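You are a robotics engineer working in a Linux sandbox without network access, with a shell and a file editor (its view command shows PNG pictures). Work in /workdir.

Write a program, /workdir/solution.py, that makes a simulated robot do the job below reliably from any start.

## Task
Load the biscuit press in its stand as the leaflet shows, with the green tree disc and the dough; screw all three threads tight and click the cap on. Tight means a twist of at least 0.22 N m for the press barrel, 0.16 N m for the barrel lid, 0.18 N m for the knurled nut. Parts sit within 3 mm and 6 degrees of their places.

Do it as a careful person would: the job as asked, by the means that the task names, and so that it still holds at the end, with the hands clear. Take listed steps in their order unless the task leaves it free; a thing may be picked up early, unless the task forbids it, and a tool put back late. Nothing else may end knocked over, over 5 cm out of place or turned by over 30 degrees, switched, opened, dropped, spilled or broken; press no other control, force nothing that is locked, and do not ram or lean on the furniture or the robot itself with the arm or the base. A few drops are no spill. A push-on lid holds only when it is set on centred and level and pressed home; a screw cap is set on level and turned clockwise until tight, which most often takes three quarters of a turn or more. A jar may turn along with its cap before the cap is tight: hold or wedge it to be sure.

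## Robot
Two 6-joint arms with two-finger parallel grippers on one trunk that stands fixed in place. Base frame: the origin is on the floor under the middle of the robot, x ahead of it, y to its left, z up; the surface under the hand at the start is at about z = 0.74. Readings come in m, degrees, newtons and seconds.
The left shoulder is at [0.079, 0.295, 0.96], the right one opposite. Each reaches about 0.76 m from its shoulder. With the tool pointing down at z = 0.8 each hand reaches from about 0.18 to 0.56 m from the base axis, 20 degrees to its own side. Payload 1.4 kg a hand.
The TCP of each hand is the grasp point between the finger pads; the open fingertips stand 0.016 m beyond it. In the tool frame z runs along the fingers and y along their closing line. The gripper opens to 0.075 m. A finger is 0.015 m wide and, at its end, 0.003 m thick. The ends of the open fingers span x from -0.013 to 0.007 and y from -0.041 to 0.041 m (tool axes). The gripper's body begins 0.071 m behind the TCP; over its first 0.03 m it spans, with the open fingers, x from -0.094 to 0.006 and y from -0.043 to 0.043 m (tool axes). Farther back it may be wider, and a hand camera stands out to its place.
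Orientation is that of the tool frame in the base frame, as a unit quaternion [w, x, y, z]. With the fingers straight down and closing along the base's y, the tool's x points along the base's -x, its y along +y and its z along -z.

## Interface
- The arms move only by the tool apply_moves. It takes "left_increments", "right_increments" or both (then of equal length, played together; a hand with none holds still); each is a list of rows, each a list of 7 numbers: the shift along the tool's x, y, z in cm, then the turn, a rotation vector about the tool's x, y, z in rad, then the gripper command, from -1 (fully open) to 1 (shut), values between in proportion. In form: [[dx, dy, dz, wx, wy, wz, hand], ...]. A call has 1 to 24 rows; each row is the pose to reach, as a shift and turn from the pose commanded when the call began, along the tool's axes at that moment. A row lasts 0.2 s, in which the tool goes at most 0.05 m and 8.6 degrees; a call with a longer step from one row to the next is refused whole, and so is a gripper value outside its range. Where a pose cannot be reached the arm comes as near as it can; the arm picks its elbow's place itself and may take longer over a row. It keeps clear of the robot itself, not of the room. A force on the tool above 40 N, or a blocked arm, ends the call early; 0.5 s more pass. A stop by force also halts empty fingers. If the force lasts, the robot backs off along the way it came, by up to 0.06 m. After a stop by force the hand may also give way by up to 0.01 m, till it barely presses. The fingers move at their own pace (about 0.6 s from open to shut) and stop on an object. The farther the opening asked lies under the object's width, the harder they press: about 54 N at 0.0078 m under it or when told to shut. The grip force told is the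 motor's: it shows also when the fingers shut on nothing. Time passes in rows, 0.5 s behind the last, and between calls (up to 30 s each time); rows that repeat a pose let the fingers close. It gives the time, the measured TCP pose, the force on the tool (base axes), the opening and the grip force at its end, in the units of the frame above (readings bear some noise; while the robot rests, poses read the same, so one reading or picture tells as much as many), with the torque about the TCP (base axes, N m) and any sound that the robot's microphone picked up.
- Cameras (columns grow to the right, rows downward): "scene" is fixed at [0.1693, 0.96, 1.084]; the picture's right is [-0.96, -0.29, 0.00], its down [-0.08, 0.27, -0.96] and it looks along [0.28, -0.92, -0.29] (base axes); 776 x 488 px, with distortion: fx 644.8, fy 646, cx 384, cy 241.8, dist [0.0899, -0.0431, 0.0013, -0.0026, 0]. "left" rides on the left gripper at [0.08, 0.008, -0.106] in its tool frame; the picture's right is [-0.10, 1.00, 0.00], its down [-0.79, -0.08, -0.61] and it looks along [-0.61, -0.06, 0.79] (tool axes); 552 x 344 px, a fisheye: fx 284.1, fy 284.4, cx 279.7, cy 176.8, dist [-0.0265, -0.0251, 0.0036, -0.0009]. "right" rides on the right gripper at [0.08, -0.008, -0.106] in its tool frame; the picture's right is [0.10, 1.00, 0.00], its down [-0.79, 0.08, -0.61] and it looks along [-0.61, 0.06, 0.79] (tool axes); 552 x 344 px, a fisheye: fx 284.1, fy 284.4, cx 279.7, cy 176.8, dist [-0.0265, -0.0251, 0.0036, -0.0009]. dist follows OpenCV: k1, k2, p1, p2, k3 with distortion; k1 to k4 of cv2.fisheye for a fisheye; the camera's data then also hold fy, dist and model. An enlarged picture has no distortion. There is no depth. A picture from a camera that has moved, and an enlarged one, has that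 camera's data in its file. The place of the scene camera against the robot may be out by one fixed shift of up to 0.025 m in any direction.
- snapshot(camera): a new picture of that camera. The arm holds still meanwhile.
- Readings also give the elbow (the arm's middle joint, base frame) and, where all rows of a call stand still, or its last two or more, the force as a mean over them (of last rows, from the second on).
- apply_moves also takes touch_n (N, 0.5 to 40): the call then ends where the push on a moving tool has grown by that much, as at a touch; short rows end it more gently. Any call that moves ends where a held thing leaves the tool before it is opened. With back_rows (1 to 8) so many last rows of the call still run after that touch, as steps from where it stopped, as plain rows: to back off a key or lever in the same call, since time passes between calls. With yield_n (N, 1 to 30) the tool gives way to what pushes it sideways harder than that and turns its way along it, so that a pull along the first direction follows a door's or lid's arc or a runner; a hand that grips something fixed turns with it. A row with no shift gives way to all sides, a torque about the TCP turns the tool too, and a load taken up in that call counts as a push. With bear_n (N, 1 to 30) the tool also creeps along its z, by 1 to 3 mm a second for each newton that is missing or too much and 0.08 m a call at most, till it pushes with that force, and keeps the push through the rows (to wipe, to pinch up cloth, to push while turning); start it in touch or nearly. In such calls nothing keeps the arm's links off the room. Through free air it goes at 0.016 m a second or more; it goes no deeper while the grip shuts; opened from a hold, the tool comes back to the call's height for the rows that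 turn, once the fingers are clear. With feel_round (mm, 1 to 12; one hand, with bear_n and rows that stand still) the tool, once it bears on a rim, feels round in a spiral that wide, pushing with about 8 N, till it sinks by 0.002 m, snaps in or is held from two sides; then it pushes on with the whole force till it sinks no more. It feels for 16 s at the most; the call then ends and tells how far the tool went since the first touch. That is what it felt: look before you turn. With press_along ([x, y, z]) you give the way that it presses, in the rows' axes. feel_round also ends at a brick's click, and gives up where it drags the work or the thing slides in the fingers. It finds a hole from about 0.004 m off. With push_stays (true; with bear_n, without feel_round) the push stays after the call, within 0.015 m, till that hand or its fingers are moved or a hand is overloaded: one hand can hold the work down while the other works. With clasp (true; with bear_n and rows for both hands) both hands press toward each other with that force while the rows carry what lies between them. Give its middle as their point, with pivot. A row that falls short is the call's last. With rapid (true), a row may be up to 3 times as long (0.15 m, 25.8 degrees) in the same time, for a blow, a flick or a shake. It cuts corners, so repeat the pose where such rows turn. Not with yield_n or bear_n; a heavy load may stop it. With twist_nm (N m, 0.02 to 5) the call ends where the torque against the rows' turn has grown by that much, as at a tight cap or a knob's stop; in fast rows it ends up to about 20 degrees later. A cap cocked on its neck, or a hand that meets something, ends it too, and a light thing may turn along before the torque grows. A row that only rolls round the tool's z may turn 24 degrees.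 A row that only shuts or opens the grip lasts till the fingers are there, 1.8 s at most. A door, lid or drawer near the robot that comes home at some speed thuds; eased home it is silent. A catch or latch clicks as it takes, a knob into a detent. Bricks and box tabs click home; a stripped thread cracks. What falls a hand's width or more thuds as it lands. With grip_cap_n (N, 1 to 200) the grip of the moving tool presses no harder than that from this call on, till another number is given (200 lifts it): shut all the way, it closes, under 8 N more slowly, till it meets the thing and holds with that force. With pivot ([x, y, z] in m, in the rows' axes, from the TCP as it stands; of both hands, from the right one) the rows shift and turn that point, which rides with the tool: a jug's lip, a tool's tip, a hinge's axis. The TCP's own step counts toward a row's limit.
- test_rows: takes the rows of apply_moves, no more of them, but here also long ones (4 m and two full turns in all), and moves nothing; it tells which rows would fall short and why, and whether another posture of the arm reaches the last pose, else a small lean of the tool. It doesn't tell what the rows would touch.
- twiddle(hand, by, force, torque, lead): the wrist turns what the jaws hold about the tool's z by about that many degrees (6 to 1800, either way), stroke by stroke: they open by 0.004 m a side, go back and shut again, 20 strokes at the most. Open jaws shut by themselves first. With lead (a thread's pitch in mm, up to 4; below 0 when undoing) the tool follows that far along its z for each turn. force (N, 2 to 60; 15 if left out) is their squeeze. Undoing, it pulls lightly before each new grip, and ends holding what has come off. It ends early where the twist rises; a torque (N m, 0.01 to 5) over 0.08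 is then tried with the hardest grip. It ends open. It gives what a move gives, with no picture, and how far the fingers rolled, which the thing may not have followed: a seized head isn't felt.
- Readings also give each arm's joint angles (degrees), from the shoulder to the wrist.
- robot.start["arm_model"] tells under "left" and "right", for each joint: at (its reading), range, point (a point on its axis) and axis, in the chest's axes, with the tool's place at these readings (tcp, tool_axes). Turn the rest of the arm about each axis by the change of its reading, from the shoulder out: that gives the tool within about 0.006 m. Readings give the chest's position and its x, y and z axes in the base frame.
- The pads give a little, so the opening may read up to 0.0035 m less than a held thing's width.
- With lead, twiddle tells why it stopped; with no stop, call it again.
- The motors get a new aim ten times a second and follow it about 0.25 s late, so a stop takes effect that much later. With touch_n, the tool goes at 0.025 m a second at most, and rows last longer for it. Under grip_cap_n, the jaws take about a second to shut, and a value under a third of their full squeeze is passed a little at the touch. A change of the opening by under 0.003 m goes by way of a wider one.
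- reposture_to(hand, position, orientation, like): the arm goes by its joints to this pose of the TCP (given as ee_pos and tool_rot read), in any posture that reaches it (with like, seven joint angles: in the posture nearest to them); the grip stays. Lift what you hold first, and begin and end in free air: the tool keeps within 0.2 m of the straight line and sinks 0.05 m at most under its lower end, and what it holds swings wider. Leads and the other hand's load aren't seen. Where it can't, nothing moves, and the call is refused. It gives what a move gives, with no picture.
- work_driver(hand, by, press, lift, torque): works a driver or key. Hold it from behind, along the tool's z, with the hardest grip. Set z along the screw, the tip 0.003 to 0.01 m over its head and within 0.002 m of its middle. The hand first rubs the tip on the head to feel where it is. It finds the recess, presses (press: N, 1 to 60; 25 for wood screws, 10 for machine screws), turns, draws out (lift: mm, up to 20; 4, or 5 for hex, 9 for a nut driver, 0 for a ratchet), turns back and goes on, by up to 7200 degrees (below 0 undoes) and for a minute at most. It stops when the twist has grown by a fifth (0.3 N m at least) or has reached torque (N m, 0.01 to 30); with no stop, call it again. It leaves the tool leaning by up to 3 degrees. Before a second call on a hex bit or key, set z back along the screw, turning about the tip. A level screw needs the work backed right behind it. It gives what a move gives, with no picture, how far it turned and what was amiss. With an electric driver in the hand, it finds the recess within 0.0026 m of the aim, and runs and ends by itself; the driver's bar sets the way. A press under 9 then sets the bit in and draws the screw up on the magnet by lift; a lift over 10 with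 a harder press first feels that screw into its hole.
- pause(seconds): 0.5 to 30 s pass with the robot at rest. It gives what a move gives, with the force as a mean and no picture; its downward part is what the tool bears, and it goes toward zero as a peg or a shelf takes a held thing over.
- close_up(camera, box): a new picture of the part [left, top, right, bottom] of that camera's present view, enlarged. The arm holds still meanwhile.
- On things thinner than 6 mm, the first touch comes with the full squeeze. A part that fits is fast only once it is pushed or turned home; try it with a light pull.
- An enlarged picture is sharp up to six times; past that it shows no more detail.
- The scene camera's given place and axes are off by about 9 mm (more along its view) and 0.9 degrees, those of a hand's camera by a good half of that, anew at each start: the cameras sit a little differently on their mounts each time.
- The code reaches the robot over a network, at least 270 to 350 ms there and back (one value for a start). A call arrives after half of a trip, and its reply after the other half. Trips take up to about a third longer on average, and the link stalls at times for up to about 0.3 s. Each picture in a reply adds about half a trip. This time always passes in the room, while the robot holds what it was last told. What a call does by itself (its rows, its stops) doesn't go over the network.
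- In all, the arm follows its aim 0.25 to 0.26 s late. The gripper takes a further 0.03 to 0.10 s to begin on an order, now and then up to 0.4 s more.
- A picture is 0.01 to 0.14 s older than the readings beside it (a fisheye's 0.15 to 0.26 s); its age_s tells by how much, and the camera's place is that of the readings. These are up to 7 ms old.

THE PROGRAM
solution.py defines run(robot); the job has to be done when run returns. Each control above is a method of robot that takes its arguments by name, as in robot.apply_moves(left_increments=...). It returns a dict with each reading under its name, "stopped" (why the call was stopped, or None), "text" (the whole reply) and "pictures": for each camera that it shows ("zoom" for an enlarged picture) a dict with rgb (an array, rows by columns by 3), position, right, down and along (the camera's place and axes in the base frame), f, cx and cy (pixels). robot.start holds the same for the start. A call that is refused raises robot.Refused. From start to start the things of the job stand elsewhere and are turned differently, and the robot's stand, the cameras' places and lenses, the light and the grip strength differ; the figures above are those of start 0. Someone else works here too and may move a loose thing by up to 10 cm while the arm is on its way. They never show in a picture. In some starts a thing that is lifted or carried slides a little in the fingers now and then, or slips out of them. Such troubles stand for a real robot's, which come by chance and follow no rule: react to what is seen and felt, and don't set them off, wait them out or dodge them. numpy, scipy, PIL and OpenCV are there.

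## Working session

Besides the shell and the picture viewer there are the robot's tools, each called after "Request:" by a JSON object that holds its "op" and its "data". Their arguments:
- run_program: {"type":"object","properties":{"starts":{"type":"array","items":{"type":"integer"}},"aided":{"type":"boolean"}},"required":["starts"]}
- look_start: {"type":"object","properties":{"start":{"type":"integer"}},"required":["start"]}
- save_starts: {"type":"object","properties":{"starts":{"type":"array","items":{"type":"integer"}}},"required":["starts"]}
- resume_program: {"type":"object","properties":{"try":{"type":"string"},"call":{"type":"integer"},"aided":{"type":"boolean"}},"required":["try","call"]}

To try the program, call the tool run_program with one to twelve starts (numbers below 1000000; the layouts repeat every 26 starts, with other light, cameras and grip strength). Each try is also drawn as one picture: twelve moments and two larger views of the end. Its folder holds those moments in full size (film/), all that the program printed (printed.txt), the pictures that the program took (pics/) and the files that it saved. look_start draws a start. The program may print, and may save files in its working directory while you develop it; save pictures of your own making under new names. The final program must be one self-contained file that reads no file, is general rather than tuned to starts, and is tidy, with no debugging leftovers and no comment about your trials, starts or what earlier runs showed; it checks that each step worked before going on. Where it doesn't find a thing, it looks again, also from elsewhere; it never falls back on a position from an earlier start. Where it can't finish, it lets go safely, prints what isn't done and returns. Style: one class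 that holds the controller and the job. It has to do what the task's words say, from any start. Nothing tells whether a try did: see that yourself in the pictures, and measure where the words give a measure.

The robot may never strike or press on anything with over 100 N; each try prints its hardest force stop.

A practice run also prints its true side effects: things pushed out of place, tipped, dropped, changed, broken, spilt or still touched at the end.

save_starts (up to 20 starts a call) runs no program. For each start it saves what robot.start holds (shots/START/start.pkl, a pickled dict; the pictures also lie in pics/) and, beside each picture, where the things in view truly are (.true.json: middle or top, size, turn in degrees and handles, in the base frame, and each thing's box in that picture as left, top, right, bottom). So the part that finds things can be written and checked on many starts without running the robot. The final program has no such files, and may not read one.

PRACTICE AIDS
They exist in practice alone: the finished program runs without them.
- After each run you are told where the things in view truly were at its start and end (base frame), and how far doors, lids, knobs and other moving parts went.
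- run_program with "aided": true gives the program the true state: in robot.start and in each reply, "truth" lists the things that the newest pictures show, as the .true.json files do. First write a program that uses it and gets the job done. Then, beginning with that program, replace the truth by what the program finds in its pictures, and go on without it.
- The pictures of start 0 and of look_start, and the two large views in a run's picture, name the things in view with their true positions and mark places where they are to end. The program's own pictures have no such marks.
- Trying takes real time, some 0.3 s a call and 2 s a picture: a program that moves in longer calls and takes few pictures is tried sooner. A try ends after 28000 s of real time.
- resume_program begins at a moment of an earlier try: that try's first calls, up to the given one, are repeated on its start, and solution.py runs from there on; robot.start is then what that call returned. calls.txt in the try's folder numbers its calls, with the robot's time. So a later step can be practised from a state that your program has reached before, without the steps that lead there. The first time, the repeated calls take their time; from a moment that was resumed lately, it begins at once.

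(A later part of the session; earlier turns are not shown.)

```bash
cd /workdir && cat vis.py && cat shapes.py
```

```text
from kin import *
from types import SimpleNamespace as NS
K=72
PHI=np.arange(K)*2*np.pi/K
def circle(r,z): return np.c_[r*np.cos(PHI),r*np.sin(PHI),np.full(K,z)]
def hexagon(a,z): return circle(a/np.cos(PHI%(np.pi/3)-np.pi/6),z)
def square(half,r,z):
    k=np.arange(K);c=(k//18)*np.pi/2+np.pi/4;t=c+(k%18-8.5)/17*np.pi/2
    return np.c_[(half-r)*2**.5*np.cos(c)+r*np.cos(t),(half-r)*2**.5*np.sin(c)+r*np.sin(t),np.full(K,z)]
def loft(rings,creases=(),solid=True):
    V=np.array(rings)*1e-3;n,k=V.shape[:2];I=np.arange(n*k).reshape(n,k);I1=np.roll(I,-1,1);V=V.reshape(-1,3)
    N=np.cross(V[I1[1:]]-V[I[:-1]],V[I[1:]]-V[I1[:-1]]);N/=np.linalg.norm(N,axis=2,keepdims=True)+1e-15
    flat=np.abs(N[...,2]).min(1)>.9999
    N[flat]=np.sign(N[flat].sum(1,keepdims=True))*[0,0,1]
    E=np.r_[np.c_[I[1:-1].ravel(),I1[1:-1].ravel()],np.c_[I[:-1].ravel(),I[1:].ravel()]]
    N1=np.r_[N[:-1].reshape(-1,3),np.roll(N,1,1).reshape(-1,3)];N2=np.r_[N[1:].reshape(-1,3),N.reshape(-1,3)]
    sharp=np.r_[np.repeat(np.isin(np.arange(1,n-1),creases),k),(N1*N2).sum(1)[(n-2)*k:]<.6]
    tris=np.r_[np.c_[I[:-1].ravel(),I1[:-1].ravel(),I1[1:].ravel()],np.c_[I[:-1].ravel(),I1[1:].ravel(),I[1:].ravel()]]
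    return NS(V=V,E=E,N1=N1,N2=N2,sharp=sharp,tris=tris if solid else tris[:0])
def join(*ms):
    o=np.cumsum([0]+[len(m.V) for m in ms]);cat=lambda a:np.concatenate([getattr(m,a) for m in ms])
    return NS(V=cat('V'),N1=cat('N1'),N2=cat('N2'),sharp=cat('sharp'),E=np.concatenate([m.E+k for m,k in zip(ms,o)]),tris=np.concatenate([m.tris+k for m,k in zip(ms,o)]))
def proj(P,pic): return P[...,:2]/P[...,2:]*pic['f']+[pic['cx']-.5,pic['cy']-.5]
def hidden(P,m,T,slack=.0007):
    A=tf(T,m.V)[m.tris];C=np.cross(A[:,[1,2,0]],A[:,[2,0,1]]);det=(C[:,0]*A[:,0]).sum(1);ok=det<-1e-14
    if not ok.any() or not len(P): return np.zeros(len(P),bool)
    W=(C[ok]/det[ok,None,None]).transpose(1,0,2)@P.T
    return ((W[0]>=0)&(W[1]>=0)&(W[2]>=0)&(W.sum(0)>1+slack/P[:,2])).any(0)
def samples(m,T,pic,occ=(),n=300):
    eye=inv(T)[:3,3];v=eye-m.V[m.E[:,0]];f1=(v*m.N1).sum(1)>0;f2=(v*m.N2).sum(1)>0
    Vc=tf(T,m.V);e=np.flatnonzero(((f1!=f2)|(f1&m.sharp))&(Vc[m.E,2].min(1)>.02))
    L=np.linalg.norm(proj(Vc[m.E[e,0]],pic)-proj(Vc[m.E[e,1]],pic),axis=1)+1e-9;cs=np.cumsum(L)
    s=np.arange(.5,cs[-1],max(2.,cs[-1]/n));i=np.searchsorted(cs,s);t=((cs[i]-s)/L[i])[:,None];e=e[i]
    a,b=Vc[m.E[e,0]],Vc[m.E[e,1]];P=a*t+b*(1-t);u=proj(P,pic);d=proj(b,pic)-proj(a,pic);nr=d[:,::-1]*[1,-1]/np.linalg.norm(d,axis=1,keepdims=True)
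    out=(m.N1[e]+m.N2[e])@T[:3,:3].T;nr*=np.where(((proj(P+1e-4*out,pic)-u)*nr).sum(1)<0,-1,1)[:,None]
    h,w=pic['rgb'].shape[:2];ok=(u.min(1)>4)&(u[:,0]<w-5)&(u[:,1]<h-5)
    side=np.c_[nr,np.zeros(len(nr))]*P[:,2:]/pic['f']
    ok[ok]=~hidden((P+.4*side)[ok],m,T)
    for mm,TT in occ:
        for k in(-3,3): ok[ok]=~hidden((P+k*side)[ok],mm,TT)
    return NS(e=e[ok],t=t[ok],X=tf(inv(T),P[ok]),u=u[ok],n=nr[ok],rim=(f1!=f2)[e[ok]])
def peaks(img,s,L,k=4):
    st=np.arange(-L-1,L+1.01,.5 if L<8 else 1.);h=st[1]-st[0];tn=s.n[:,::-1]*[1,-1];pr=0
    for o in(-1.5,0,1.5):
        xy=((s.u+o*tn)[:,None]+st[None,:,None]*s.n[:,None]).astype(np.float32);pr=pr+cv2.remap(img,xy[...,0],xy[...,1],cv2.INTER_CUBIC,borderMode=cv2.BORDER_REPLICATE)/3
    g=np.linalg.norm(pr[:,2:]-pr[:,:-2],axis=2)/(2*h);a,b,c=g[:,:-2],g[:,1:-1],g[:,2:]
    val=np.where((b>=a)&(b>c),b,0);pos=st[2:-2]+h*.5*(a-c)/np.minimum(a-2*b+c,-1e-6)
    j=np.argsort(-val,1)[:,:k];return np.take_along_axis(pos,j,1),np.take_along_axis(val,j,1)
def prep(pic):
    if 'img' not in pic: pic['img']=cv2.GaussianBlur(pic['rgb'].astype(np.float32),(0,0),.7)
    return pic['img']
def shift_search(pic,s,R,cell):
    img=cv2.GaussianBlur(prep(pic),(0,0),1.);gx=cv2.Sobel(img,-1,1,0)/8;gy=cv2.Sobel(img,-1,0,1)/8
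    xx,yy,xy=(gx*gx).sum(2),(gy*gy).sum(2),(gx*gy).sum(2);mag=np.sqrt(xx+yy)+1e-6;sat=mag**2/(mag**2+36)
    r=int(R/cell)+1;b=np.round(np.arctan2(s.n[:,1],s.n[:,0])/(np.pi/8)).astype(int)%8;sc=np.zeros((2*r+1,2*r+1),np.float32)
    for k in np.unique(b):
        a=k*np.pi/4;M=(sat*np.clip(((xx-yy)*np.cos(a)+2*xy*np.sin(a))/mag**2,0,1)**3).astype(np.float32)
        M=cv2.GaussianBlur(cv2.dilate(M,np.ones((2*cell+1,)*2)),(0,0),cell*.7)[::cell,::cell];M=np.pad(M,r+1)
        for x,y in np.round(s.u[b==k]/cell).astype(int)+1: sc+=M[y:y+2*r+1,x:x+2*r+1]
    y,x=np.unravel_index(sc.argmax(),sc.shape);return (np.array([x,y])-r)*cell,sc.max()/len(b)
def jac(P,n,c,pic):
    g=np.c_[n,-(n*P[:,:2]).sum(1)/P[:,2]]*pic['f']/P[:,2:];return np.c_[g,np.cross(P-c,g)]
def bump(T,d): return pose(rexp(d[3:])@T[:3,:3],T[:3,3]+d[:3])
def gap(T,T0): return np.r_[T[:3,3]-T0[:3,3],rlog(T[:3,:3]@T0[:3,:3].T)]
def fit(m,T0,info,pic,occ=(),R=0,Ls=(16,8,4,3),cell=4):
    T=T0.copy();img=prep(pic)
    if R:
        s=samples(m,T,pic,occ);d,_=shift_search(pic,s,R,cell);c=s.u.mean(0)-[pic['cx'],pic['cy']]
        a=np.r_[c,pic['f']];b=np.r_[c+d,pic['f']];T=pose(rexp(np.cross(a,b)/np.linalg.norm(a)/np.linalg.norm(b)),[0,0,0])@T
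    for L in Ls:
        s=samples(m,T,pic,occ);pos,val=peaks(img,s,L);q=val**2/(val**2+25)*np.sqrt(val/(val.max(1,keepdims=True)+1e-6))
        for sg in L*np.array([.7,.5,.35,.25,.2,.2]):
            P=tf(T,s.X);r=pos-((proj(P,pic)-s.u)*s.n).sum(1)[:,None];w=q/(1+(r/sg)**2)**2;j=w.argmax(1)[:,None]
            r=np.take_along_axis(r,j,1)[:,0];w=np.take_along_axis(w,j,1)[:,0];Jm=jac(P,s.n,T[:3,3],pic);ww=w/sg**2*.3
            H=Jm.T@(Jm*ww[:,None]);T=bump(T,np.linalg.solve(H+info,Jm.T@(ww*r)-info@gap(T,T0)))
    return NS(T=T,H=H,score=w.mean(),s=s,r=r,w=w,J=Jm)
def draw(pic,items,scale=1):
    im=cv2.resize(pic['rgb'],None,fx=scale,fy=scale,interpolation=cv2.INTER_CUBIC).copy()
    for f in items:
        for u,w in zip(f.s.u,f.w): cv2.circle(im,tuple(np.round(((u+.5)*scale-.5)*8).astype(int)),6,(0,255,0) if w>.3 else(255,0,255),-1,cv2.LINE_AA,3)
    return im
def shapefit(make,p,data,free,iters=4,Ls=(4,3)):
    """data: list of [pic,T,info,occ]"""
    p=dict(p)
    for it in range(iters):
        m=make(**p);dV=[(make(**{**p,k:p[k]+.01}).V-m.V)/.01 for k in free];A=np.eye(len(free))*1.;b=np.zeros(len(free));fs=[]
        for d in data:
            f=fit(m,d[1],d[2],d[0],d[3],Ls=Ls);fs.append(f)
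            if len(d)==4: d[1]=f.T
            if f.score<.15: continue
            s=f.s;Js=np.array([((v[m.E[s.e,0]]*s.t+v[m.E[s.e,1]]*(1-s.t))@f.T[:3,:3].T*f.J[:,:3]).sum(1) for v in dV]).T
            W=f.w[:,None];B=Js.T@(f.J*W);Hi=np.linalg.inv(f.J.T@(f.J*W)+d[2]);A+=Js.T@(Js*W)-B@Hi@B.T;b+=Js.T@(f.w*f.r)
        x=np.linalg.solve(A,b)
        for k,v in zip(free,x): p[k]=round(float(p[k]+v*1.5),2)
        print(it,p,round(np.median([f.score for f in fs]),3))
    print('sd',dict(zip(free,np.sqrt(np.diag(np.linalg.inv(A))).round(2).tolist())))
    return p,fs
def stand(h=68,r=8.2,b=1.9,b0=3.2,a=28.67,c=1.38,cz=1.83,dep=10.15):
    return loft([circle(0,0),square(h-b0,r-b0,0),square(h,r,b0),square(h,r,24-b),square(h-.3*b,r-.3*b,24-.3*b),square(h-b,r-b,24),circle(45,24),hexagon(a+c,24),hexagon(a,24-cz),hexagon(a,24-dep),circle(0,24-dep)],creases=(7,8,9))
from vis import *
def turned(prof,creases=(),solid=True): return loft([circle(r,z) for r,z in prof],creases,solid)
def ring(a=28.,c0=1.2,z0=1.8,ct=.4,rb=23.2,c=1.5,cz=1.8,zl=4.,rl=19.,h=18):
    return loft([circle(rl,zl),circle(rl,0),hexagon(a-c0,0),hexagon(a,z0),hexagon(a,h-ct),hexagon(a-ct,h),circle(rb+c,h),circle(rb,h-cz),circle(rb,zl),circle(rl,zl),circle(rl,0)],creases=(5,6,7,9))
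def disc(r=22.5,h=5.,b=.4): return turned([(0,0),(r-b,0),(r,b),(r,h-b),(r-b,h),(0,h)])
def roll(r=18.,h=65.,b=2.,bz=3.): return turned([(0,0),(r-b,0),(r,bz),(r,h-bz),(r-b,h),(0,h)])
def barrel(r=22.,ri=20.,h=90.,rb=22.8,z0=66.,z1=72.): return join(turned([(r,z0),(rb,z0),(rb,z1),(r,z1)],(1,2)),turned([(ri,0),(r,0),(r,h),(ri,h)],solid=False))
def lid(r=27.3,h1=14.,b=1.,h2=16.,rn=9.,h=35.,bn=.8,rh=5.7,b0=.5): return turned([(0,0),(r-b0,0),(r,b0),(r,h1),(r-b,h2),(rn,h2),(rn,h-bn),(rn-bn,h),(rh,h),(rh,h2),(0,h2)],(8,))
def plunger(r=19.4,h1=10.,b=.5,b0=1.,rr=5.,h=135.,c=1.,cz=1.5): return turned([(0,0),(r-b0,0),(r,b0),(r,h1-b),(r-b,h1),(rr,h1),(rr,h-cz),(rr-c,h),(0,h)])
def nut(r=15.8,h=12.,b=.8,rh=9.5): return turned([(rh,h),(rh,0),(r-b,0),(r,b),(r,h-b),(r-b,h),(rh,h),(rh,0)],(5,6))
def cap(rs=12.,z1=11.,r1=17.,z2=13.,r=19.,z3=20.,r4=14.,z4=24.,h=26.): return turned([(0,0),(rs,0),(rs,z1),(r1,z1),(r,z2),(r,z3),(r4,z4),(0,h)])
def barline(L,w,rc,R,z):
    t=np.linspace(0,np.pi/2,8);a=np.linspace(np.arcsin(w/R),np.pi/2-.04,10)
    q=np.r_[np.c_[L-rc+rc*np.cos(t),w-rc+rc*np.sin(t)],np.c_[R*np.cos(a),R*np.sin(a)]];hf=np.r_[q,q[::-1]*[-1,1]];return np.c_[np.r_[hf,-hf],np.full(72,z)]
def bar(L=55.,w=10.,rc=8.,R=19.,h=9.,b=1.,rh=9.8): return loft([circle(rh,h),circle(rh,0),barline(L-b,w-b,rc-b,R-b,0),barline(L,w,rc,R,b),barline(L,w,rc,R,h-b),barline(L-b,w-b,rc-b,R-b,h),circle(rh,h),circle(rh,0)],(6,))
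```

```bash
cd /workdir && cat c5.py && cat c6b.py && cat solution.py
```

```text
from vis import *
D=pickle.load(open('cal1.pkl','rb'));m=stand()
def chain(Kn,X,q,x):
    T=np.eye(4);fr=[]
    for i in range(6):
        d=x[6*i:6*i+6];fr.append((T[:3,:3],tf(T,Kn.pt[i])))
        R=rexp(d[3:])@rexp(Kn.ax[i]*(q[i]-Kn.at[i]));T=T@pose(R,Kn.pt[i]-R@Kn.pt[i]+d[:3])
    T=T@Kn.T0;C=T@bump(X,x[36:42]);fr.append((T[:3,:3],C[:3,3]))
    Jm=np.hstack([np.block([[R,np.cross(R.T,C[:3,3]-p).T],[0*R,R]]) for R,p in fr])
    Jq=np.array([Jm[:,6*i+3:6*i+6]@Kn.ax[i] for i in range(6)]).T
    P=[p for R,p in fr];g=tf(T,[-.044,0,-.1]);ms=[(2,P[2],1.2),(3,P[3],.8),(4,P[4],.5),(6,g,1.)]
    tau=np.array([sum(np.cross(p-P[i],[0,0,-9.8*w])@(fr[i][0]@Kn.ax[i]) for k,p,w in ms if k>i) for i in range(6)])
    Js=Jq*tau
    return bump(C,Js@x[42:48]),np.c_[Jm,Js],Jq
sets=[]
for run in sorted(set(d['file'].rsplit('/',1)[0] for d in D)):
  st=pickle.load(open(run+'/start.pkl','rb'))
  for h in('left','right'):
    Kn=Kin(st,h);ds=[d for d in D if d['file'].startswith(run) and d['hand']==h]
    Xs=[inv(d['T'])@campose(d) for d in ds];X=bump(Xs[0],np.mean([gap(x,Xs[0]) for x in Xs],0))
    for d in ds: d['q2'],_=Kn.ik(campose(d)@inv(X),d['q'])
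    sets.append((run,h,Kn,X,ds))
def solve(S_,sl,st,ss,sq,spx):
    run,h,Kn,X,ds=S_;P=np.zeros((54,54))
    for i in range(6): P[6*i:6*i+3,6*i:6*i+3]=np.eye(3)*sl**2;P[6*i+3:6*i+6,6*i+3:6*i+6]=np.eye(3)*np.radians(st)**2+np.outer(Kn.ax[i],Kn.ax[i])*np.radians([1,1,1,3,3,3][i])**2
    P[36:,36:]=np.diag(np.r_[[.004]*3,[.006]*3,np.array([1,1,1,3,3,3])*ss,[.0003]*2,1e-5,1e-5,1e-5,.005]**2);x=np.zeros(54)
    for it in range(4):
        A=np.linalg.inv(P);b=-A@x;c=x@A@x;ld=0;chi=[]
        for d in ds:
            C,Jc,Jq=chain(Kn,X,d['q2'],x);S=bump(d['S'],x[48:]);Rt=np.kron(np.eye(2),C[:3,:3].T);G=np.eye(6);G[:3,3:]=np.cross(np.eye(3),S[:3,3]-C[:3,3]).T
            Hm=np.c_[-Rt@G@Jc,Rt];N=Rt@G@Jq;r=gap(d['Tco'],inv(C)@S);Sg=np.linalg.inv(d['H'])*spx**2+N@N.T*np.radians(sq)**2;W=np.linalg.inv(Sg);chi.append(r@W@r)
            if it>1: W=W/max(1,chi[-1]/25)
            A+=Hm.T@W@Hm;b+=Hm.T@W@r;c+=r@W@r;ld+=np.linalg.slogdet(Sg)[1];d['pred']=inv(C)@S
        x+=np.linalg.solve(A,b)
    return c+ld+np.linalg.slogdet(A@P)[1],x,np.array(chi),A
for S_ in sets:
    solve(S_,3e-4,.1,1e-3,.1,3)
    for d in S_[4]:
        f=fit(m,d['pred'],np.eye(6),pickle.load(open(d['file'],'rb')),Ls=(8,4,3,3));d['Tco']=f.T;d['H']=f.H
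for par in [(1e-6,1e-4,1e-6,.1,1),(1e-6,1e-4,1e-3,.1,1),(5e-4,.2,1e-6,.03,1),(5e-4,.2,1e-3,.03,1),(1e-6,1e-4,1e-3,.03,1),(5e-4,.05,1e-3,.03,1),(1e-4,.2,1e-3,.03,1),(5e-4,.2,1e-3,.06,1),(5e-4,.2,1e-3,.015,1),(5e-4,.2,1e-3,.03,2),(1e-3,.2,1e-3,.03,1)]:
    r=[solve(S_,*par)[0] for S_ in sets];print(par,np.round(r),round(sum(r)))
out={}
for S_ in sets:
    c,x,chi,A=solve(S_,5e-4,.2,1e-3,.03,1);print(np.median(chi).round(1),chi.max().round(),(x[36:39]*1e3).round(1),(np.sqrt(np.diag(np.linalg.inv(A)))[36:39]*1e3).round(1),np.degrees(x[42:48]).round(2));out[S_[:2]]=bump(S_[3],x[36:42])
pickle.dump(out,open('mounts.pkl','wb'))
s=open('c6.py').read()
s=s.replace("zb=-62.,yb=4.3)","zb=-62.,yb=4.,z3=2.,y3=0.,y1=.8)").replace("zb,yb):","zb,yb,z3,y3,y1):")
s=s.replace("lv=[(zb,-94,t3),(z2,b2,t2),(z1,b1,t1),(zt,b0,t0)]","k=(z3-z1)/(zt-z1);lv=[(zb,-94,t3,yb),(z2,b2,t2,y1+(yb-y1)*(z2-z1)/(zb-z1)),(z1,b1,t1,y1),(z3,b1+(b0-b1)*k,t1+(t0-t1)*k,y3),(zt,b0,t0,yi)]").replace("for z,b,t in lv","for z,b,t,yy in lv").replace("yi+yb*(16-z)/78","yy")
exec(s)
import time, pickle
import numpy as np
import cv2
from scipy.spatial.transform import Rotation as Rot
def quat_R(q): return Rot.from_quat([q[1],q[2],q[3],q[0]]).as_matrix()
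def R_quat(R):
    x,y,z,w=Rot.from_matrix(R).as_quat(); return [float(w),float(x),float(y),float(z)]
def rexp(v): return cv2.Rodrigues(np.asarray(v,float))[0]
def rlog(R): return Rot.from_matrix(R).as_rotvec()
def pose(R,p):
    T=np.eye(4);T[:3,:3]=R;T[:3,3]=p;return T
def inv(T): return pose(T[:3,:3].T,-T[:3,:3].T@T[:3,3])
def toolR(az,pitch):
    return rexp([0,0,np.radians(az)])@rexp([0,-np.radians(pitch),0])@np.diag([-1.,1,-1])
J=[0,1,3,4,5,6]
class Kin:
    def __init__(s,start,hand):
        m=start['arm_model'][hand]; c=np.array([0,0,0.96])
        s.at=np.radians(m['at'])[J]; s.rng=np.radians(m['range'])[J]
        s.pt=np.array(m['point'])[J]+c; s.ax=np.array(m['axis'])[J]; s.ax/=np.linalg.norm(s.ax,axis=1)[:,None]
        U,_,V=np.linalg.svd(np.array(m['tool_axes']).T)
        s.T0=pose(U@V,np.array(m['tcp'])+c)
    def fk(s,q,jac=False):
        T=np.eye(4);A=[];P=[]
        for i in range(6):
            A.append(T[:3,:3]@s.ax[i]);P.append(T[:3,:3]@s.pt[i]+T[:3,3])
            R=rexp(s.ax[i]*(q[i]-s.at[i]));T=T@pose(R,s.pt[i]-R@s.pt[i])
        T=T@s.T0
        if not jac: return T
        A=np.array(A);P=np.array(P)
        return T,np.vstack([np.cross(A,T[:3,3]-P).T,A.T])
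    def ik(s,T,q):
        q=np.array(q,float)
        for _ in range(60):
            F,Jm=s.fk(q,True);e=np.r_[T[:3,3]-F[:3,3],rlog(T[:3,:3]@F[:3,:3].T)]
            if np.abs(e).max()<1e-6: break
            d=np.linalg.solve(Jm.T@Jm+1e-5*np.eye(6),Jm.T@e);q=np.clip(q+d*min(1,.3/np.abs(d).max()),s.rng[:,0],s.rng[:,1])
        return q,np.abs(e).max()
class Dev:
    def __init__(s,robot):
        s.r=robot;s.last=robot.start;s.log=[]
        s.K={h:Kin(robot.start,h) for h in('left','right')}
        s.cmd={h:s.read(h) for h in s.K}
    def read(s,h): return pose(quat_R(s.last[h+'_tool_rot']),s.last[h+'_ee_pos'])
    def q(s,h): return np.radians(s.last[h+'_joint angles'])[J]
    def rows(s,h,Ts,g=-1,**kw):
        C=s.cmd[h];rows=[]
        for T in Ts:
            D=inv(C)@T;rows.append([float(x) for x in np.r_[D[:3,3]*100,rlog(D[:3,:3]),g]])
        s.last=s.r.apply_moves(**{h+'_increments':rows},**kw);s.cmd[h]=Ts[-1];return s.last
    def move(s,h,T,g=-1,v=.04,w=7,hold=0,**kw):
        C=s.cmd[h];d=T[:3,3]-C[:3,3];r=rlog(T[:3,:3]@C[:3,:3].T)
        n=int(max(1,np.ceil(np.linalg.norm(d)/v),np.ceil(np.degrees(np.linalg.norm(r))/w)))
        Ts=[pose(rexp(r*k/n)@C[:3,:3],C[:3,3]+d*k/n) for k in range(1,n+1)]+[T]*hold
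        for i in range(0,len(Ts),24): s.rows(h,Ts[i:i+24],g,**kw)
        return s.last
    def rep(s,h,tag=''):
        qc,e=s.K[h].ik(s.cmd[h],s.q(h));qr,_=s.K[h].ik(s.read(h),s.q(h))
        print(tag,'t',s.last['time'],'dp',((s.read(h)-s.cmd[h])[:3,3]*1e3).round(1),'dq',np.degrees(qr-qc).round(2),'q',np.degrees(qr).round(1),'F',s.last[h+'_force'],s.last[h+'_ft_torque'],s.last['stopped'] or '', 'IKERR' if e>1e-4 else '')
np.set_printoptions(suppress=True,linewidth=200)
def campose(p): return pose(np.array([p['right'],p['down'],p['along']]).T,p['position'])
def fisheye(P,pic):
    P=np.atleast_2d(P);r=np.hypot(P[:,0],P[:,1]);t=np.arctan2(r,P[:,2]);k=pic['dist']
    td=t*(1+k[0]*t**2+k[1]*t**4+k[2]*t**6+k[3]*t**8)/np.maximum(r,1e-9)
    return np.c_[pic['cx']+pic['f']*td*P[:,0],pic['cy']+pic['fy']*td*P[:,1]]
def tf(T,P): return np.asarray(P)@T[:3,:3].T+T[:3,3]
class Dev2(Dev):
    def __init__(s,robot):
        super().__init__(robot);s.X={h:inv(s.read(h))@campose(robot.start['pictures'][h]) for h in s.K};s.n=0
    def jmove(s,h,q,g=-1):
        K=s.K[h];q0,_=K.ik(s.cmd[h],s.q(h));n=1
        while True:
            Ts=[K.fk(q0+(q-q0)*k/n) for k in range(n+1)]
            if all(np.linalg.norm(a[:3,3]-b[:3,3])<.045 and np.linalg.norm(rlog(a[:3,:3].T@b[:3,:3]))<.135 for a,b in zip(Ts,Ts[1:])): break
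            n+=1
        Ts=Ts[1:]+[Ts[-1]]
        for i in range(0,len(Ts),24): s.rows(h,Ts[i:i+24],g)
    def shot(s,h,box,tag):
        r=s.r.close_up(camera=h,box=[int(max(0,box[0])),int(max(0,box[1])),int(min(551,box[2])),int(min(343,box[3]))])
        z=dict(r['pictures']['zoom']);z.update(hand=h,q=s.q(h),T=s.read(h),width=s.last[h+'_grip_width'],box=box,truth=r.get('truth'),cmd=s.cmd[h])
        pickle.dump(z,open('%s_%s_%03d.pkl'%(tag,h,s.n),'wb'));s.n+=1;return z
    def look(s,h,p,rad,tag):
        c=tf(inv(s.read(h)@s.X[h]),p);u=fisheye(c,s.r.start['pictures'][h])[0];w=284*(np.arcsin(min(.9,rad/np.linalg.norm(c)))+.09)
        return s.shot(h,[u[0]-w,u[1]-w,u[0]+w,u[1]+w],tag)
from types import SimpleNamespace as NS
K=72
PHI=np.arange(K)*2*np.pi/K
def circle(r,z): return np.c_[r*np.cos(PHI),r*np.sin(PHI),np.full(K,z)]
def hexagon(a,z): return circle(a/np.cos(PHI%(np.pi/3)-np.pi/6),z)
def square(half,r,z):
    k=np.arange(K);c=(k//18)*np.pi/2+np.pi/4;t=c+(k%18-8.5)/17*np.pi/2
    return np.c_[(half-r)*2**.5*np.cos(c)+r*np.cos(t),(half-r)*2**.5*np.sin(c)+r*np.sin(t),np.full(K,z)]
def loft(rings,creases=(),solid=True):
    V=np.array(rings)*1e-3;n,k=V.shape[:2];I=np.arange(n*k).reshape(n,k);I1=np.roll(I,-1,1);V=V.reshape(-1,3)
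    N=np.cross(V[I1[1:]]-V[I[:-1]],V[I[1:]]-V[I1[:-1]]);N/=np.linalg.norm(N,axis=2,keepdims=True)+1e-15
    flat=np.abs(N[...,2]).min(1)>.9999
    N[flat]=np.sign(N[flat].sum(1,keepdims=True))*[0,0,1]
    E=np.r_[np.c_[I[1:-1].ravel(),I1[1:-1].ravel()],np.c_[I[:-1].ravel(),I[1:].ravel()]]
    N1=np.r_[N[:-1].reshape(-1,3),np.roll(N,1,1).reshape(-1,3)];N2=np.r_[N[1:].reshape(-1,3),N.reshape(-1,3)]
    sharp=np.r_[np.repeat(np.isin(np.arange(1,n-1),creases),k),(N1*N2).sum(1)[(n-2)*k:]<.6]
    tris=np.r_[np.c_[I[:-1].ravel(),I1[:-1].ravel(),I1[1:].ravel()],np.c_[I[:-1].ravel(),I1[1:].ravel(),I[1:].ravel()]]
    return NS(V=V,E=E,N1=N1,N2=N2,sharp=sharp,tris=tris if solid else tris[:0])
def join(*ms):
    o=np.cumsum([0]+[len(m.V) for m in ms]);cat=lambda a:np.concatenate([getattr(m,a) for m in ms])
    return NS(V=cat('V'),N1=cat('N1'),N2=cat('N2'),sharp=cat('sharp'),E=np.concatenate([m.E+k for m,k in zip(ms,o)]),tris=np.concatenate([m.tris+k for m,k in zip(ms,o)]))
def proj(P,pic): return P[...,:2]/P[...,2:]*pic['f']+[pic['cx']-.5,pic['cy']-.5]
def hidden(P,m,T,slack=.0007):
    A=tf(T,m.V)[m.tris];C=np.cross(A[:,[1,2,0]],A[:,[2,0,1]]);det=(C[:,0]*A[:,0]).sum(1);ok=det<-1e-14
    if not ok.any() or not len(P): return np.zeros(len(P),bool)
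    W=(C[ok]/det[ok,None,None]).transpose(1,0,2)@P.T
    return ((W[0]>=0)&(W[1]>=0)&(W[2]>=0)&(W.sum(0)>1+slack/P[:,2])).any(0)
def samples(m,T,pic,occ=(),n=300):
    eye=inv(T)[:3,3];v=eye-m.V[m.E[:,0]];f1=(v*m.N1).sum(1)>0;f2=(v*m.N2).sum(1)>0
    Vc=tf(T,m.V);e=np.flatnonzero(((f1!=f2)|(f1&m.sharp))&(Vc[m.E,2].min(1)>.02))
    L=np.linalg.norm(proj(Vc[m.E[e,0]],pic)-proj(Vc[m.E[e,1]],pic),axis=1)+1e-9;cs=np.cumsum(L)
    s=np.arange(.5,cs[-1],max(2.,cs[-1]/n));i=np.searchsorted(cs,s);t=((cs[i]-s)/L[i])[:,None];e=e[i]
    a,b=Vc[m.E[e,0]],Vc[m.E[e,1]];P=a*t+b*(1-t);u=proj(P,pic);d=proj(b,pic)-proj(a,pic);nr=d[:,::-1]*[1,-1]/np.linalg.norm(d,axis=1,keepdims=True)
    out=(m.N1[e]+m.N2[e])@T[:3,:3].T;nr*=np.where(((proj(P+1e-4*out,pic)-u)*nr).sum(1)<0,-1,1)[:,None]
    h,w=pic['rgb'].shape[:2];ok=(u.min(1)>4)&(u[:,0]<w-5)&(u[:,1]<h-5)
    side=np.c_[nr,np.zeros(len(nr))]*P[:,2:]/pic['f']
    ok[ok]=~hidden((P+.4*side)[ok],m,T)
    for mm,TT in occ:
        for k in(-3,3): ok[ok]=~hidden((P+k*side)[ok],mm,TT)
    return NS(e=e[ok],t=t[ok],X=tf(inv(T),P[ok]),u=u[ok],n=nr[ok],rim=(f1!=f2)[e[ok]])
def peaks(img,s,L,k=4):
    st=np.arange(-L-1,L+1.01,.5 if L<8 else 1.);h=st[1]-st[0];tn=s.n[:,::-1]*[1,-1];pr=0
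    for o in(-1.5,0,1.5):
        xy=((s.u+o*tn)[:,None]+st[None,:,None]*s.n[:,None]).astype(np.float32);pr=pr+cv2.remap(img,xy[...,0],xy[...,1],cv2.INTER_CUBIC,borderMode=cv2.BORDER_REPLICATE)/3
    g=np.linalg.norm(pr[:,2:]-pr[:,:-2],axis=2)/(2*h);a,b,c=g[:,:-2],g[:,1:-1],g[:,2:]
    val=np.where((b>=a)&(b>c),b,0);pos=st[2:-2]+h*.5*(a-c)/np.minimum(a-2*b+c,-1e-6)
    j=np.argsort(-val,1)[:,:k];return np.take_along_axis(pos,j,1),np.take_along_axis(val,j,1)
def prep(pic):
    if 'img' not in pic: pic['img']=cv2.GaussianBlur(pic['rgb'].astype(np.float32),(0,0),.7)
    return pic['img']
def shift_search(pic,s,R,cell):
    img=cv2.GaussianBlur(prep(pic),(0,0),1.);gx=cv2.Sobel(img,-1,1,0)/8;gy=cv2.Sobel(img,-1,0,1)/8
    xx,yy,xy=(gx*gx).sum(2),(gy*gy).sum(2),(gx*gy).sum(2);mag=np.sqrt(xx+yy)+1e-6;sat=mag**2/(mag**2+36)
    r=int(R/cell)+1;b=np.round(np.arctan2(s.n[:,1],s.n[:,0])/(np.pi/8)).astype(int)%8;sc=np.zeros((2*r+1,2*r+1),np.float32)
    for k in np.unique(b):
        a=k*np.pi/4;M=(sat*np.clip(((xx-yy)*np.cos(a)+2*xy*np.sin(a))/mag**2,0,1)**3).astype(np.float32)
        M=cv2.GaussianBlur(cv2.dilate(M,np.ones((2*cell+1,)*2)),(0,0),cell*.7)[::cell,::cell];M=np.pad(M,r+1)
        for x,y in np.round(s.u[b==k]/cell).astype(int)+1: sc+=M[y:y+2*r+1,x:x+2*r+1]
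    y,x=np.unravel_index(sc.argmax(),sc.shape);return (np.array([x,y])-r)*cell,sc.max()/len(b)
def jac(P,n,c,pic):
    g=np.c_[n,-(n*P[:,:2]).sum(1)/P[:,2]]*pic['f']/P[:,2:];return np.c_[g,np.cross(P-c,g)]
def bump(T,d): return pose(rexp(d[3:])@T[:3,:3],T[:3,3]+d[:3])
def gap(T,T0): return np.r_[T[:3,3]-T0[:3,3],rlog(T[:3,:3]@T0[:3,:3].T)]
def fit(m,T0,info,pic,occ=(),R=0,Ls=(16,8,4,3),cell=4):
    T=T0.copy();img=prep(pic)
    if R:
        s=samples(m,T,pic,occ);d,_=shift_search(pic,s,R,cell);c=s.u.mean(0)-[pic['cx'],pic['cy']]
        a=np.r_[c,pic['f']];b=np.r_[c+d,pic['f']];T=pose(rexp(np.cross(a,b)/np.linalg.norm(a)/np.linalg.norm(b)),[0,0,0])@T
    for L in Ls:
        s=samples(m,T,pic,occ);pos,val=peaks(img,s,L);q=val**2/(val**2+25)*np.sqrt(val/(val.max(1,keepdims=True)+1e-6))
        for sg in L*np.array([.7,.5,.35,.25,.2,.2]):
            P=tf(T,s.X);r=pos-((proj(P,pic)-s.u)*s.n).sum(1)[:,None];w=q/(1+(r/sg)**2)**2;j=w.argmax(1)[:,None]
            r=np.take_along_axis(r,j,1)[:,0];w=np.take_along_axis(w,j,1)[:,0];Jm=jac(P,s.n,T[:3,3],pic);ww=w/sg**2*.3
            H=Jm.T@(Jm*ww[:,None]);T=bump(T,np.linalg.solve(H+info,Jm.T@(ww*r)-info@gap(T,T0)))
    return NS(T=T,H=H,score=w.mean(),s=s,r=r,w=w,J=Jm)
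def draw(pic,items,scale=1):
    im=cv2.resize(pic['rgb'],None,fx=scale,fy=scale,interpolation=cv2.INTER_CUBIC).copy()
    for f in items:
        for u,w in zip(f.s.u,f.w): cv2.circle(im,tuple(np.round(((u+.5)*scale-.5)*8).astype(int)),6,(0,255,0) if w>.3 else(255,0,255),-1,cv2.LINE_AA,3)
    return im
def shapefit(make,p,data,free,iters=4,Ls=(4,3)):
    """data: list of [pic,T,info,occ]"""
    p=dict(p)
    for it in range(iters):
        m=make(**p);dV=[(make(**{**p,k:p[k]+.01}).V-m.V)/.01 for k in free];A=np.eye(len(free))*1.;b=np.zeros(len(free));fs=[]
        for d in data:
            f=fit(m,d[1],d[2],d[0],d[3],Ls=Ls);fs.append(f)
            if len(d)==4: d[1]=f.T
            if f.score<.15: continue
            s=f.s;Js=np.array([((v[m.E[s.e,0]]*s.t+v[m.E[s.e,1]]*(1-s.t))@f.T[:3,:3].T*f.J[:,:3]).sum(1) for v in dV]).T
            W=f.w[:,None];B=Js.T@(f.J*W);Hi=np.linalg.inv(f.J.T@(f.J*W)+d[2]);A+=Js.T@(Js*W)-B@Hi@B.T;b+=Js.T@(f.w*f.r)
        x=np.linalg.solve(A,b)
        for k,v in zip(free,x): p[k]=round(float(p[k]+v*1.5),2)
        print(it,p,round(np.median([f.score for f in fs]),3))
    print('sd',dict(zip(free,np.sqrt(np.diag(np.linalg.inv(A))).round(2).tolist())))
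    return p,fs
def stand(h=68,r=8.2,b=1.9,b0=3.2,a=28.67,c=1.38,cz=1.83,dep=10.15):
    return loft([circle(0,0),square(h-b0,r-b0,0),square(h,r,b0),square(h,r,24-b),square(h-.3*b,r-.3*b,24-.3*b),square(h-b,r-b,24),circle(45,24),hexagon(a+c,24),hexagon(a,24-cz),hexagon(a,24-dep),circle(0,24-dep)],creases=(7,8,9))
import sys
def run(robot):
    sys.stdout=open('log.txt','w')
    d=Dev2(robot);tr={t['name']:t for t in robot.start['truth']}
    pickle.dump(robot.start,open('start.pkl','wb'))
    off={'left':np.radians([ 0.18,0.02,-0.11,0.97,1.3,0.02]),'right':np.radians([-0.36,0.11,0.39,-0.1,-1.02,-1.8])}
    dx={'left':[.0021,-.0004,-.0042,-.006,.006,0],'right':[.0042,-.0023,-.0012,.004,.002,.001]}
    rng=np.random.default_rng(1)
    park={h:np.radians([-25,0,95,60,90,0]) for h in d.K}
    for h in d.K: d.jmove(h,park[h])
    for h,names in(('left',['disc ring','tree disc','chilled dough roll','press barrel','barrel lid']),('right',['press plunger','finger bar','knurled nut','push cap'])):
      K=d.K[h];X=bump(d.X[h],np.array(dx[h]))
      for name in names:
        n=0;tries=0;S=np.array(tr[name]['centre']);rad=np.hypot(tr[name]['size'][0],tr[name]['size'][2])/2
        while n<6 and tries<100000:
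            tries+=1
            q=rng.uniform(np.radians([-50,-20,30,-40,35,-100]),np.radians([80,70,150,85,145,100]))
            T=K.fk(q);C=T@X;c=tf(inv(C),S);u=fisheye(c,robot.start['pictures'][h])[0];el=np.degrees(np.arcsin((C[2,3]-S[2])/np.linalg.norm(c)))
            if not(.12<np.linalg.norm(c)<.33 and 200<u[0]<360 and 70<u[1]<155 and c[2]>0 and T[2,2]<-.3 and (el<40 if n<3 and tries<40000 else True)): continue
            q0=d.q(h);ok=True
            for a in np.linspace(0,1,12):
                T=K.fk(q0+(q-q0)*a);P=tf(T,[[0,.04,.016],[0,-.04,.016],[.1,0,-.106],[-.094,.06,-.07],[-.094,-.06,-.07],[0,.06,-.07],[0,-.06,-.07]])
                if P[:,2].min()<(.85 if h=='left' and P[:,1].min()>-.1 else .895) or P[:,0].max()>.6: ok=False
            if not ok: continue
            d.jmove(h,q);d.rep(h);c=tf(inv(K.fk(d.q(h)+off[h])@X),S);u=fisheye(c,robot.start['pictures'][h])[0];w=284*(rad/np.linalg.norm(c)+.01)
            d.shot(h,[u[0]-w,u[1]-w,u[0]+w,u[1]+w],name.split()[-1]);n+=1
      d.jmove(h,park[h])
    sys.stdout.flush()
```

```bash
cd /workdir && cat c6.py && cat c7.py && cat mont.py && ls runs v | head -80 && python3 -c "
import pickle
s=pickle.load(open('shots/0/start.pkl','rb'))
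print(s.keys());print(s['text']);print({k:(v if k!='rgb' else v.shape) for k,v in s['pictures']['left'].items()})
" && ls shots/0 shots/0/pics && cat shots/0/pics/*scene.true.json | head -80
```

```text
from vis import *
import glob
from mont import mont
M=pickle.load(open('mounts.pkl','rb'))
def box(x0,x1,y0,y1,z): return np.array([[x1,y0,z],[x1,y1,z],[x0,y1,z],[x0,y0,z]],float)
P0=dict(xf=5.9,zt=15.6,yi=0.,t0=2.8,z1=-11.4,t1=7.6,z2=-49.,t2=23.8,t3=24.5,b0=-5.,b1=-30.,b2=-70.,zb=-62.,yb=4.3)
def grip(w,xf,zt,yi,t0,z1,t1,z2,t2,t3,b0,b1,b2,zb,yb):
    out=[]
    for s in(1,-1):
        lv=[(zb,-94,t3),(z2,b2,t2),(z1,b1,t1),(zt,b0,t0)];rings=[]
        for z,b,t in lv:
            y=sorted([s*(w/2+yi+yb*(16-z)/78),s*(w/2+t)]);rings.append(box(b,xf,*y,z))
        out.append(loft([np.tile(rings[0].mean(0),(4,1))]+rings+[np.tile(rings[-1].mean(0),(4,1))]))
    return join(*out)
body=loft([box(-40,-40,0,0,-100),box(-94,6,-43,43,-100),box(-94,6,-70,70,-58),box(-40,-40,0,0,-58)])
pics=[]
for f in sorted(glob.glob('runs/007*/fing_*.pkl')):
    z=pickle.load(open(f,'rb'));z['key']=(f.rsplit('/',1)[0],z['hand']);pics.append(z)
p=dict(P0);free=[k for k in p if k not in('zb',)];keys=list(M);Ts={k:inv(M[k]) for k in M};nf=len(free)
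for it,L in enumerate([24,24,16,16,12,12,8,8,8,6,6,4,4,4,3,3,3]):
    A=np.diag(np.r_[[.05]*nf,np.tile([1/.0004**2,1/.0008**2,1/.0007**2,1/.002**2,1/.002**2,1/.003**2],6)]);b=np.zeros(len(A));fs=[]
    for i,k in enumerate(keys): sl=slice(nf+6*i,nf+6*i+6);b[sl]=-A[sl,sl]@gap(Ts[k],inv(M[k]))
    for z in pics:
        w=z['width']*1e3;m=grip(w,**p);T=Ts[z['key']];f=fit(m,T,np.eye(6)*1e14,z,[(body,T)],Ls=(L,));fs.append(f);s=f.s
        Jm=np.zeros((len(s.u),len(A)));i=keys.index(z['key']);Jm[:,nf+6*i:nf+6*i+6]=f.J
        for j,k in enumerate(free):
            v=(grip(w,**{**p,k:p[k]+.01}).V-m.V)/.01;Jm[:,j]=((v[m.E[s.e,0]]*s.t+v[m.E[s.e,1]]*(1-s.t))@T[:3,:3].T*f.J[:,:3]).sum(1)
        A+=Jm.T@(Jm*f.w[:,None])*.3;b+=Jm.T@(f.w*f.r)*.3
    x=np.linalg.solve(A,b)
    for k,v in zip(free,x): p[k]=round(float(p[k]+v),2)
    for i,k in enumerate(keys): Ts[k]=bump(Ts[k],x[nf+6*i:nf+6*i+6])
print(p,np.round([f.score for f in fs],2),[z['width'] for z in pics[:6]])
for k in keys: print((gap(Ts[k],inv(M[k]))*np.r_[[1e3]*3,[57.3]*3]).round(2))
mont([draw(pics[i],[fs[i]]) for i in(0,1,2,9,10,11)],'v/a.png',3)
from shapes import *
import glob,json,inspect,sys
from PIL import Image
from mont import mont
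st=pickle.load(open('runs/008_start0/start.pkl','rb'));tr={t['name']:t for t in st['truth']};M=pickle.load(open('mounts.pkl','rb'))
off={'left':np.radians([ 0.18,0.02,-0.11,0.97,1.3,0.02]),'right':np.radians([-0.36,0.11,0.39,-0.1,-1.02,-1.8])};Kn={h:Kin(st,h) for h in off}
pics=[]
for f in glob.glob('runs/008*/*_*.pkl')+glob.glob('runs/007_start0/st_*.pkl'):
    z=pickle.load(open(f,'rb'));h=z['hand'];z['X']=M[('runs/007_start0',h)];z['C']=Kn[h].fk(z['q']+off[h])@z['X'];z['file']=f;pics.append(z)
for f in glob.glob('runs/003_start0/pics/*zoom.json'):
    z=json.load(open(f));z['rgb']=np.array(Image.open(f[:-4]+'png').convert('RGB'));z['C']=campose(z);z['file']=f;pics.append(z)
ims=[]
for name in ['disc ring','tree disc','chilled dough roll','press barrel','barrel lid','press plunger','finger bar','knurled nut','push cap']:
    n=name.split()[-1];mk=globals()[n];p={k:v.default for k,v in inspect.signature(mk).parameters.items()};t=tr[name];data=[]
    S=pose(rexp([0,0,np.radians(t['yaw'])]),[*t['centre'][:2],t['foot_top_z'][0]])
    for z in pics:
        T=inv(z['C'])@S;u=proj(tf(inv(z['C']),t['centre']),z);H,W=z['rgb'].shape[:2]
        if not(T[2,3]>.05 and 40<u[0]<W-40 and 40<u[1]<H-40): continue
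        info=np.diag(1/np.r_[[.01]*3,[.006]*3]**2) if 'X' in z else np.diag(1/np.r_[[.03]*3,[.02]*3]**2)
        try: f=fit(mk(),T,info,z,R=30 if 'X' in z else 110,Ls=(12,8,6))
        except Exception: continue
        if f.score>.38: data.append([z,f.T,info,()])
    print(n,len(data));so=sys.stdout;sys.stdout=None
    fr=[k for k in p if k not in('a','r','L')]
    p,fs=shapefit(mk,p,data,fr,5,Ls=(8,));p,fs=shapefit(mk,p,data,fr,8);sys.stdout=so;print(p,np.round([f.score for f in fs],2))
    print('  scale',np.round([np.linalg.norm((inv(d[0]['C'])@S)[:3,3])/np.linalg.norm(f.T[:3,3]) for d,f in zip(data,fs) if 'X' in d[0]],3))
    for sel in(lambda d:'X' in d[0],lambda d:'X' not in d[0]):
        c=[(d[0]['f']/f.T[2,3]*f.score,i) for i,(d,f) in enumerate(zip(data,fs)) if sel(d)]
        if c:
            i=max(c)[1];im=draw(data[i][0],[fs[i]],2);lo=np.maximum(0,fs[i].s.u.min(0)*2-20).astype(int);hi=(fs[i].s.u.max(0)*2+20).astype(int);im=im[lo[1]:hi[1],lo[0]:hi[0]];k=330/max(im.shape);ims.append(cv2.resize(im,None,fx=k,fy=k,interpolation=cv2.INTER_AREA))
mont(ims,'v/a.png',5)
import sys
from PIL import Image
def mont(files,out,cols=2,scale=1.0):
    ims=[Image.open(f).convert('RGB') if isinstance(f,str) else Image.fromarray(f) for f in files]
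    if scale!=1: ims=[i.resize((int(i.width*scale),int(i.height*scale)),Image.LANCZOS) for i in ims]
    w=max(i.width for i in ims);h=max(i.height for i in ims)
    rows=(len(ims)+cols-1)//cols
    M=Image.new('RGB',(w*cols,h*rows))
    for k,i in enumerate(ims): M.paste(i,((k%cols)*w,(k//cols)*h))
    M.save(out)
if __name__=='__main__':
    mont(sys.argv[4:],sys.argv[1],int(sys.argv[2]),float(sys.argv[3]))
runs:
003_start0
004_start0
005_start0
006_start0
007_start0
007_start2
007_start7
008_start0

v:
a.png
b.png
leaf.png
parts.png
dict_keys(['stopped', 'text', 'time', 'left_ee_pos', 'left_tool_rot', 'left_force', 'left_ft_torque', 'left_grip_width', 'left_grip_force', 'left_joint angles', 'left_elbow', 'right_ee_pos', 'right_tool_rot', 'right_force', 'right_ft_torque', 'right_grip_width', 'right_grip_force', 'right_joint angles', 'right_elbow', 'chest position', 'chest axes', 'pictures', 'arm_model'])
time: 0.0
left_ee_pos: [0.3268, 0.221, 0.9638]
left_tool_rot: [0.0, 0.0, 1.0, -0.002]
left_force: [-0.3, 1.0, 0.7]
left_ft_torque: [-0.01, 0.0, -0.03]
left_grip_width: 0.0751
left_grip_force: 0.2
left_joint angles: [14.1, 10.6, 0.0, 96.6, 72.6, 89.8, 14.2]
left_elbow: [0.1241, 0.2842, 1.2192]
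right_ee_pos: [0.3215, -0.0899, 0.9643]
right_tool_rot: [0.002, -0.001, 1.0, -0.002]
right_force: [0.1, -0.4, 0.7]
right_ft_torque: [0.0, 0.05, -0.01]
right_grip_width: 0.0748
right_grip_force: 0.1
right_joint angles: [34.7, 21.9, 0.0, 82.0, 76.1, 90.2, 34.5]
right_elbow: [0.1528, -0.2343, 1.2061]
chest position: [0.0, 0.0001, 0.96]
chest axes: [[1.0, 0.0, 0.0], [0.0, 1.0, 0.0], [0.0, 0.0, 1.0]]
{'position': array([0.2476, 0.229 , 1.0702]), 'right': array([ 0.0969,  0.9953, -0.0039]), 'down': array([ 0.7864, -0.0742,  0.6131]), 'along': array([ 0.61  , -0.0624, -0.79  ]), 'f': 284.1, 'cx': 279.7, 'cy': 176.8, 'fy': 284.4, 'dist': array([-0.0265, -0.0251,  0.0036, -0.0009]), 'model': 'fisheye', 'age_s': 0.228, 'rgb': (344, 552, 3)}
shots/0:
pics
start.pkl

shots/0/pics:
000_left.json
000_left.png
000_left.true.json
000_right.json
000_right.png
000_right.true.json
000_scene.json
000_scene.png
000_scene.true.json
{"time_s": 0.0, "things": [{"name": "filling stand", "centre": [0.421, 0.078, 0.752], "size": [0.136, 0.136, 0.024], "yaw": 164.0, "tilt": 0, "foot_top_z": [0.74, 0.764], "box": [331, 240, 452, 294]}, {"name": "disc ring", "centre": [0.31, 0.33, 0.749], "size": [0.064, 0.056, 0.018], "yaw": -86.0, "tilt": 0, "foot_top_z": [0.74, 0.758], "box": [398, 333, 454, 374]}, {"name": "tree disc", "centre": [0.523, 0.338, 0.76], "size": [0.045, 0.045, 0.005], "yaw": -80.0, "tilt": 0, "foot_top_z": [0.758, 0.763], "box": [226, 312, 266, 332]}, {"name": "chilled dough roll", "centre": [0.489, 0.523, 0.772], "size": [0.036, 0.036, 0.065], "yaw": -20.0, "tilt": 0, "foot_top_z": [0.74, 0.805], "box": [150, 358, 202, 443]}, {"name": "press plunger", "centre": [0.366, -0.205, 0.807], "size": [0.039, 0.039, 0.135], "yaw": -42.0, "tilt": 0, "foot_top_z": [0.74, 0.875], "box": [452, 154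, 473, 229]}, {"name": "finger bar", "centre": [0.523, -0.134, 0.744], "size": [0.11, 0.038, 0.009], "yaw": -121.0, "tilt": 0, "foot_top_z": [0.74, 0.749], "box": [347, 219, 396, 235]}, {"name": "press barrel", "centre": [0.377, 0.243, 0.785], "size": [0.046, 0.046, 0.09], "yaw": -148.0, "tilt": 0, "foot_top_z": [0.74, 0.83], "box": [371, 247, 410, 328]}, {"name": "barrel lid", "centre": [0.592, 0.155, 0.757], "size": [0.055, 0.055, 0.035], "yaw": -73.0, "tilt": 0, "foot_top_z": [0.74, 0.775], "box": [246, 254, 285, 286]}, {"name": "knurled nut", "centre": [0.287, -0.14, 0.746], "size": [0.032, 0.032, 0.012], "yaw": -178.0, "tilt": 0, "foot_top_z": [0.74, 0.752], "box": [492, 231, 510, 242]}, {"name": "push cap", "centre": [0.37, -0.078, 0.753], "size": [0.038, 0.038, 0.026], "yaw": -21.0, "tilt": 0, "foot_top_z": [0.74, 0.766], "box": [436, 228, 459, 247]}, {"name": "heart disc", "centre": [0.536, 0.261, 0.76], "size": [0.045, 0.045, 0.005], "yaw": -80.0, "tilt": 0, "foot_top_z": [0.758, 0.763], "box": [248, 289, 285, 305]}, {"name": "disc rest", "centre": [0.523, 0.338, 0.749], "size": [0.23, 0.064, 0.018], "yaw": -80.0, "tilt": 0, "foot_top_z": [0.74, 0.758], "box": [193, 294, 299, 390]}, {"name": "star disc", "centre": [0.51, 0.415, 0.76], "size": [0.045, 0.045, 0.005], "yaw": -80.0, "tilt": 0, "foot_top_z": [0.758, 0.763], "box": [199, 342, 244, 366]}, {"name": "dough coaster", "centre": [0.35, 0.475, 0.743], "size": [0.088, 0.088, 0.006], "yaw": -90.0, "tilt": 0, "foot_top_z": [0.74, 0.746], "box": [296, 396, 394, 454]}]}
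```

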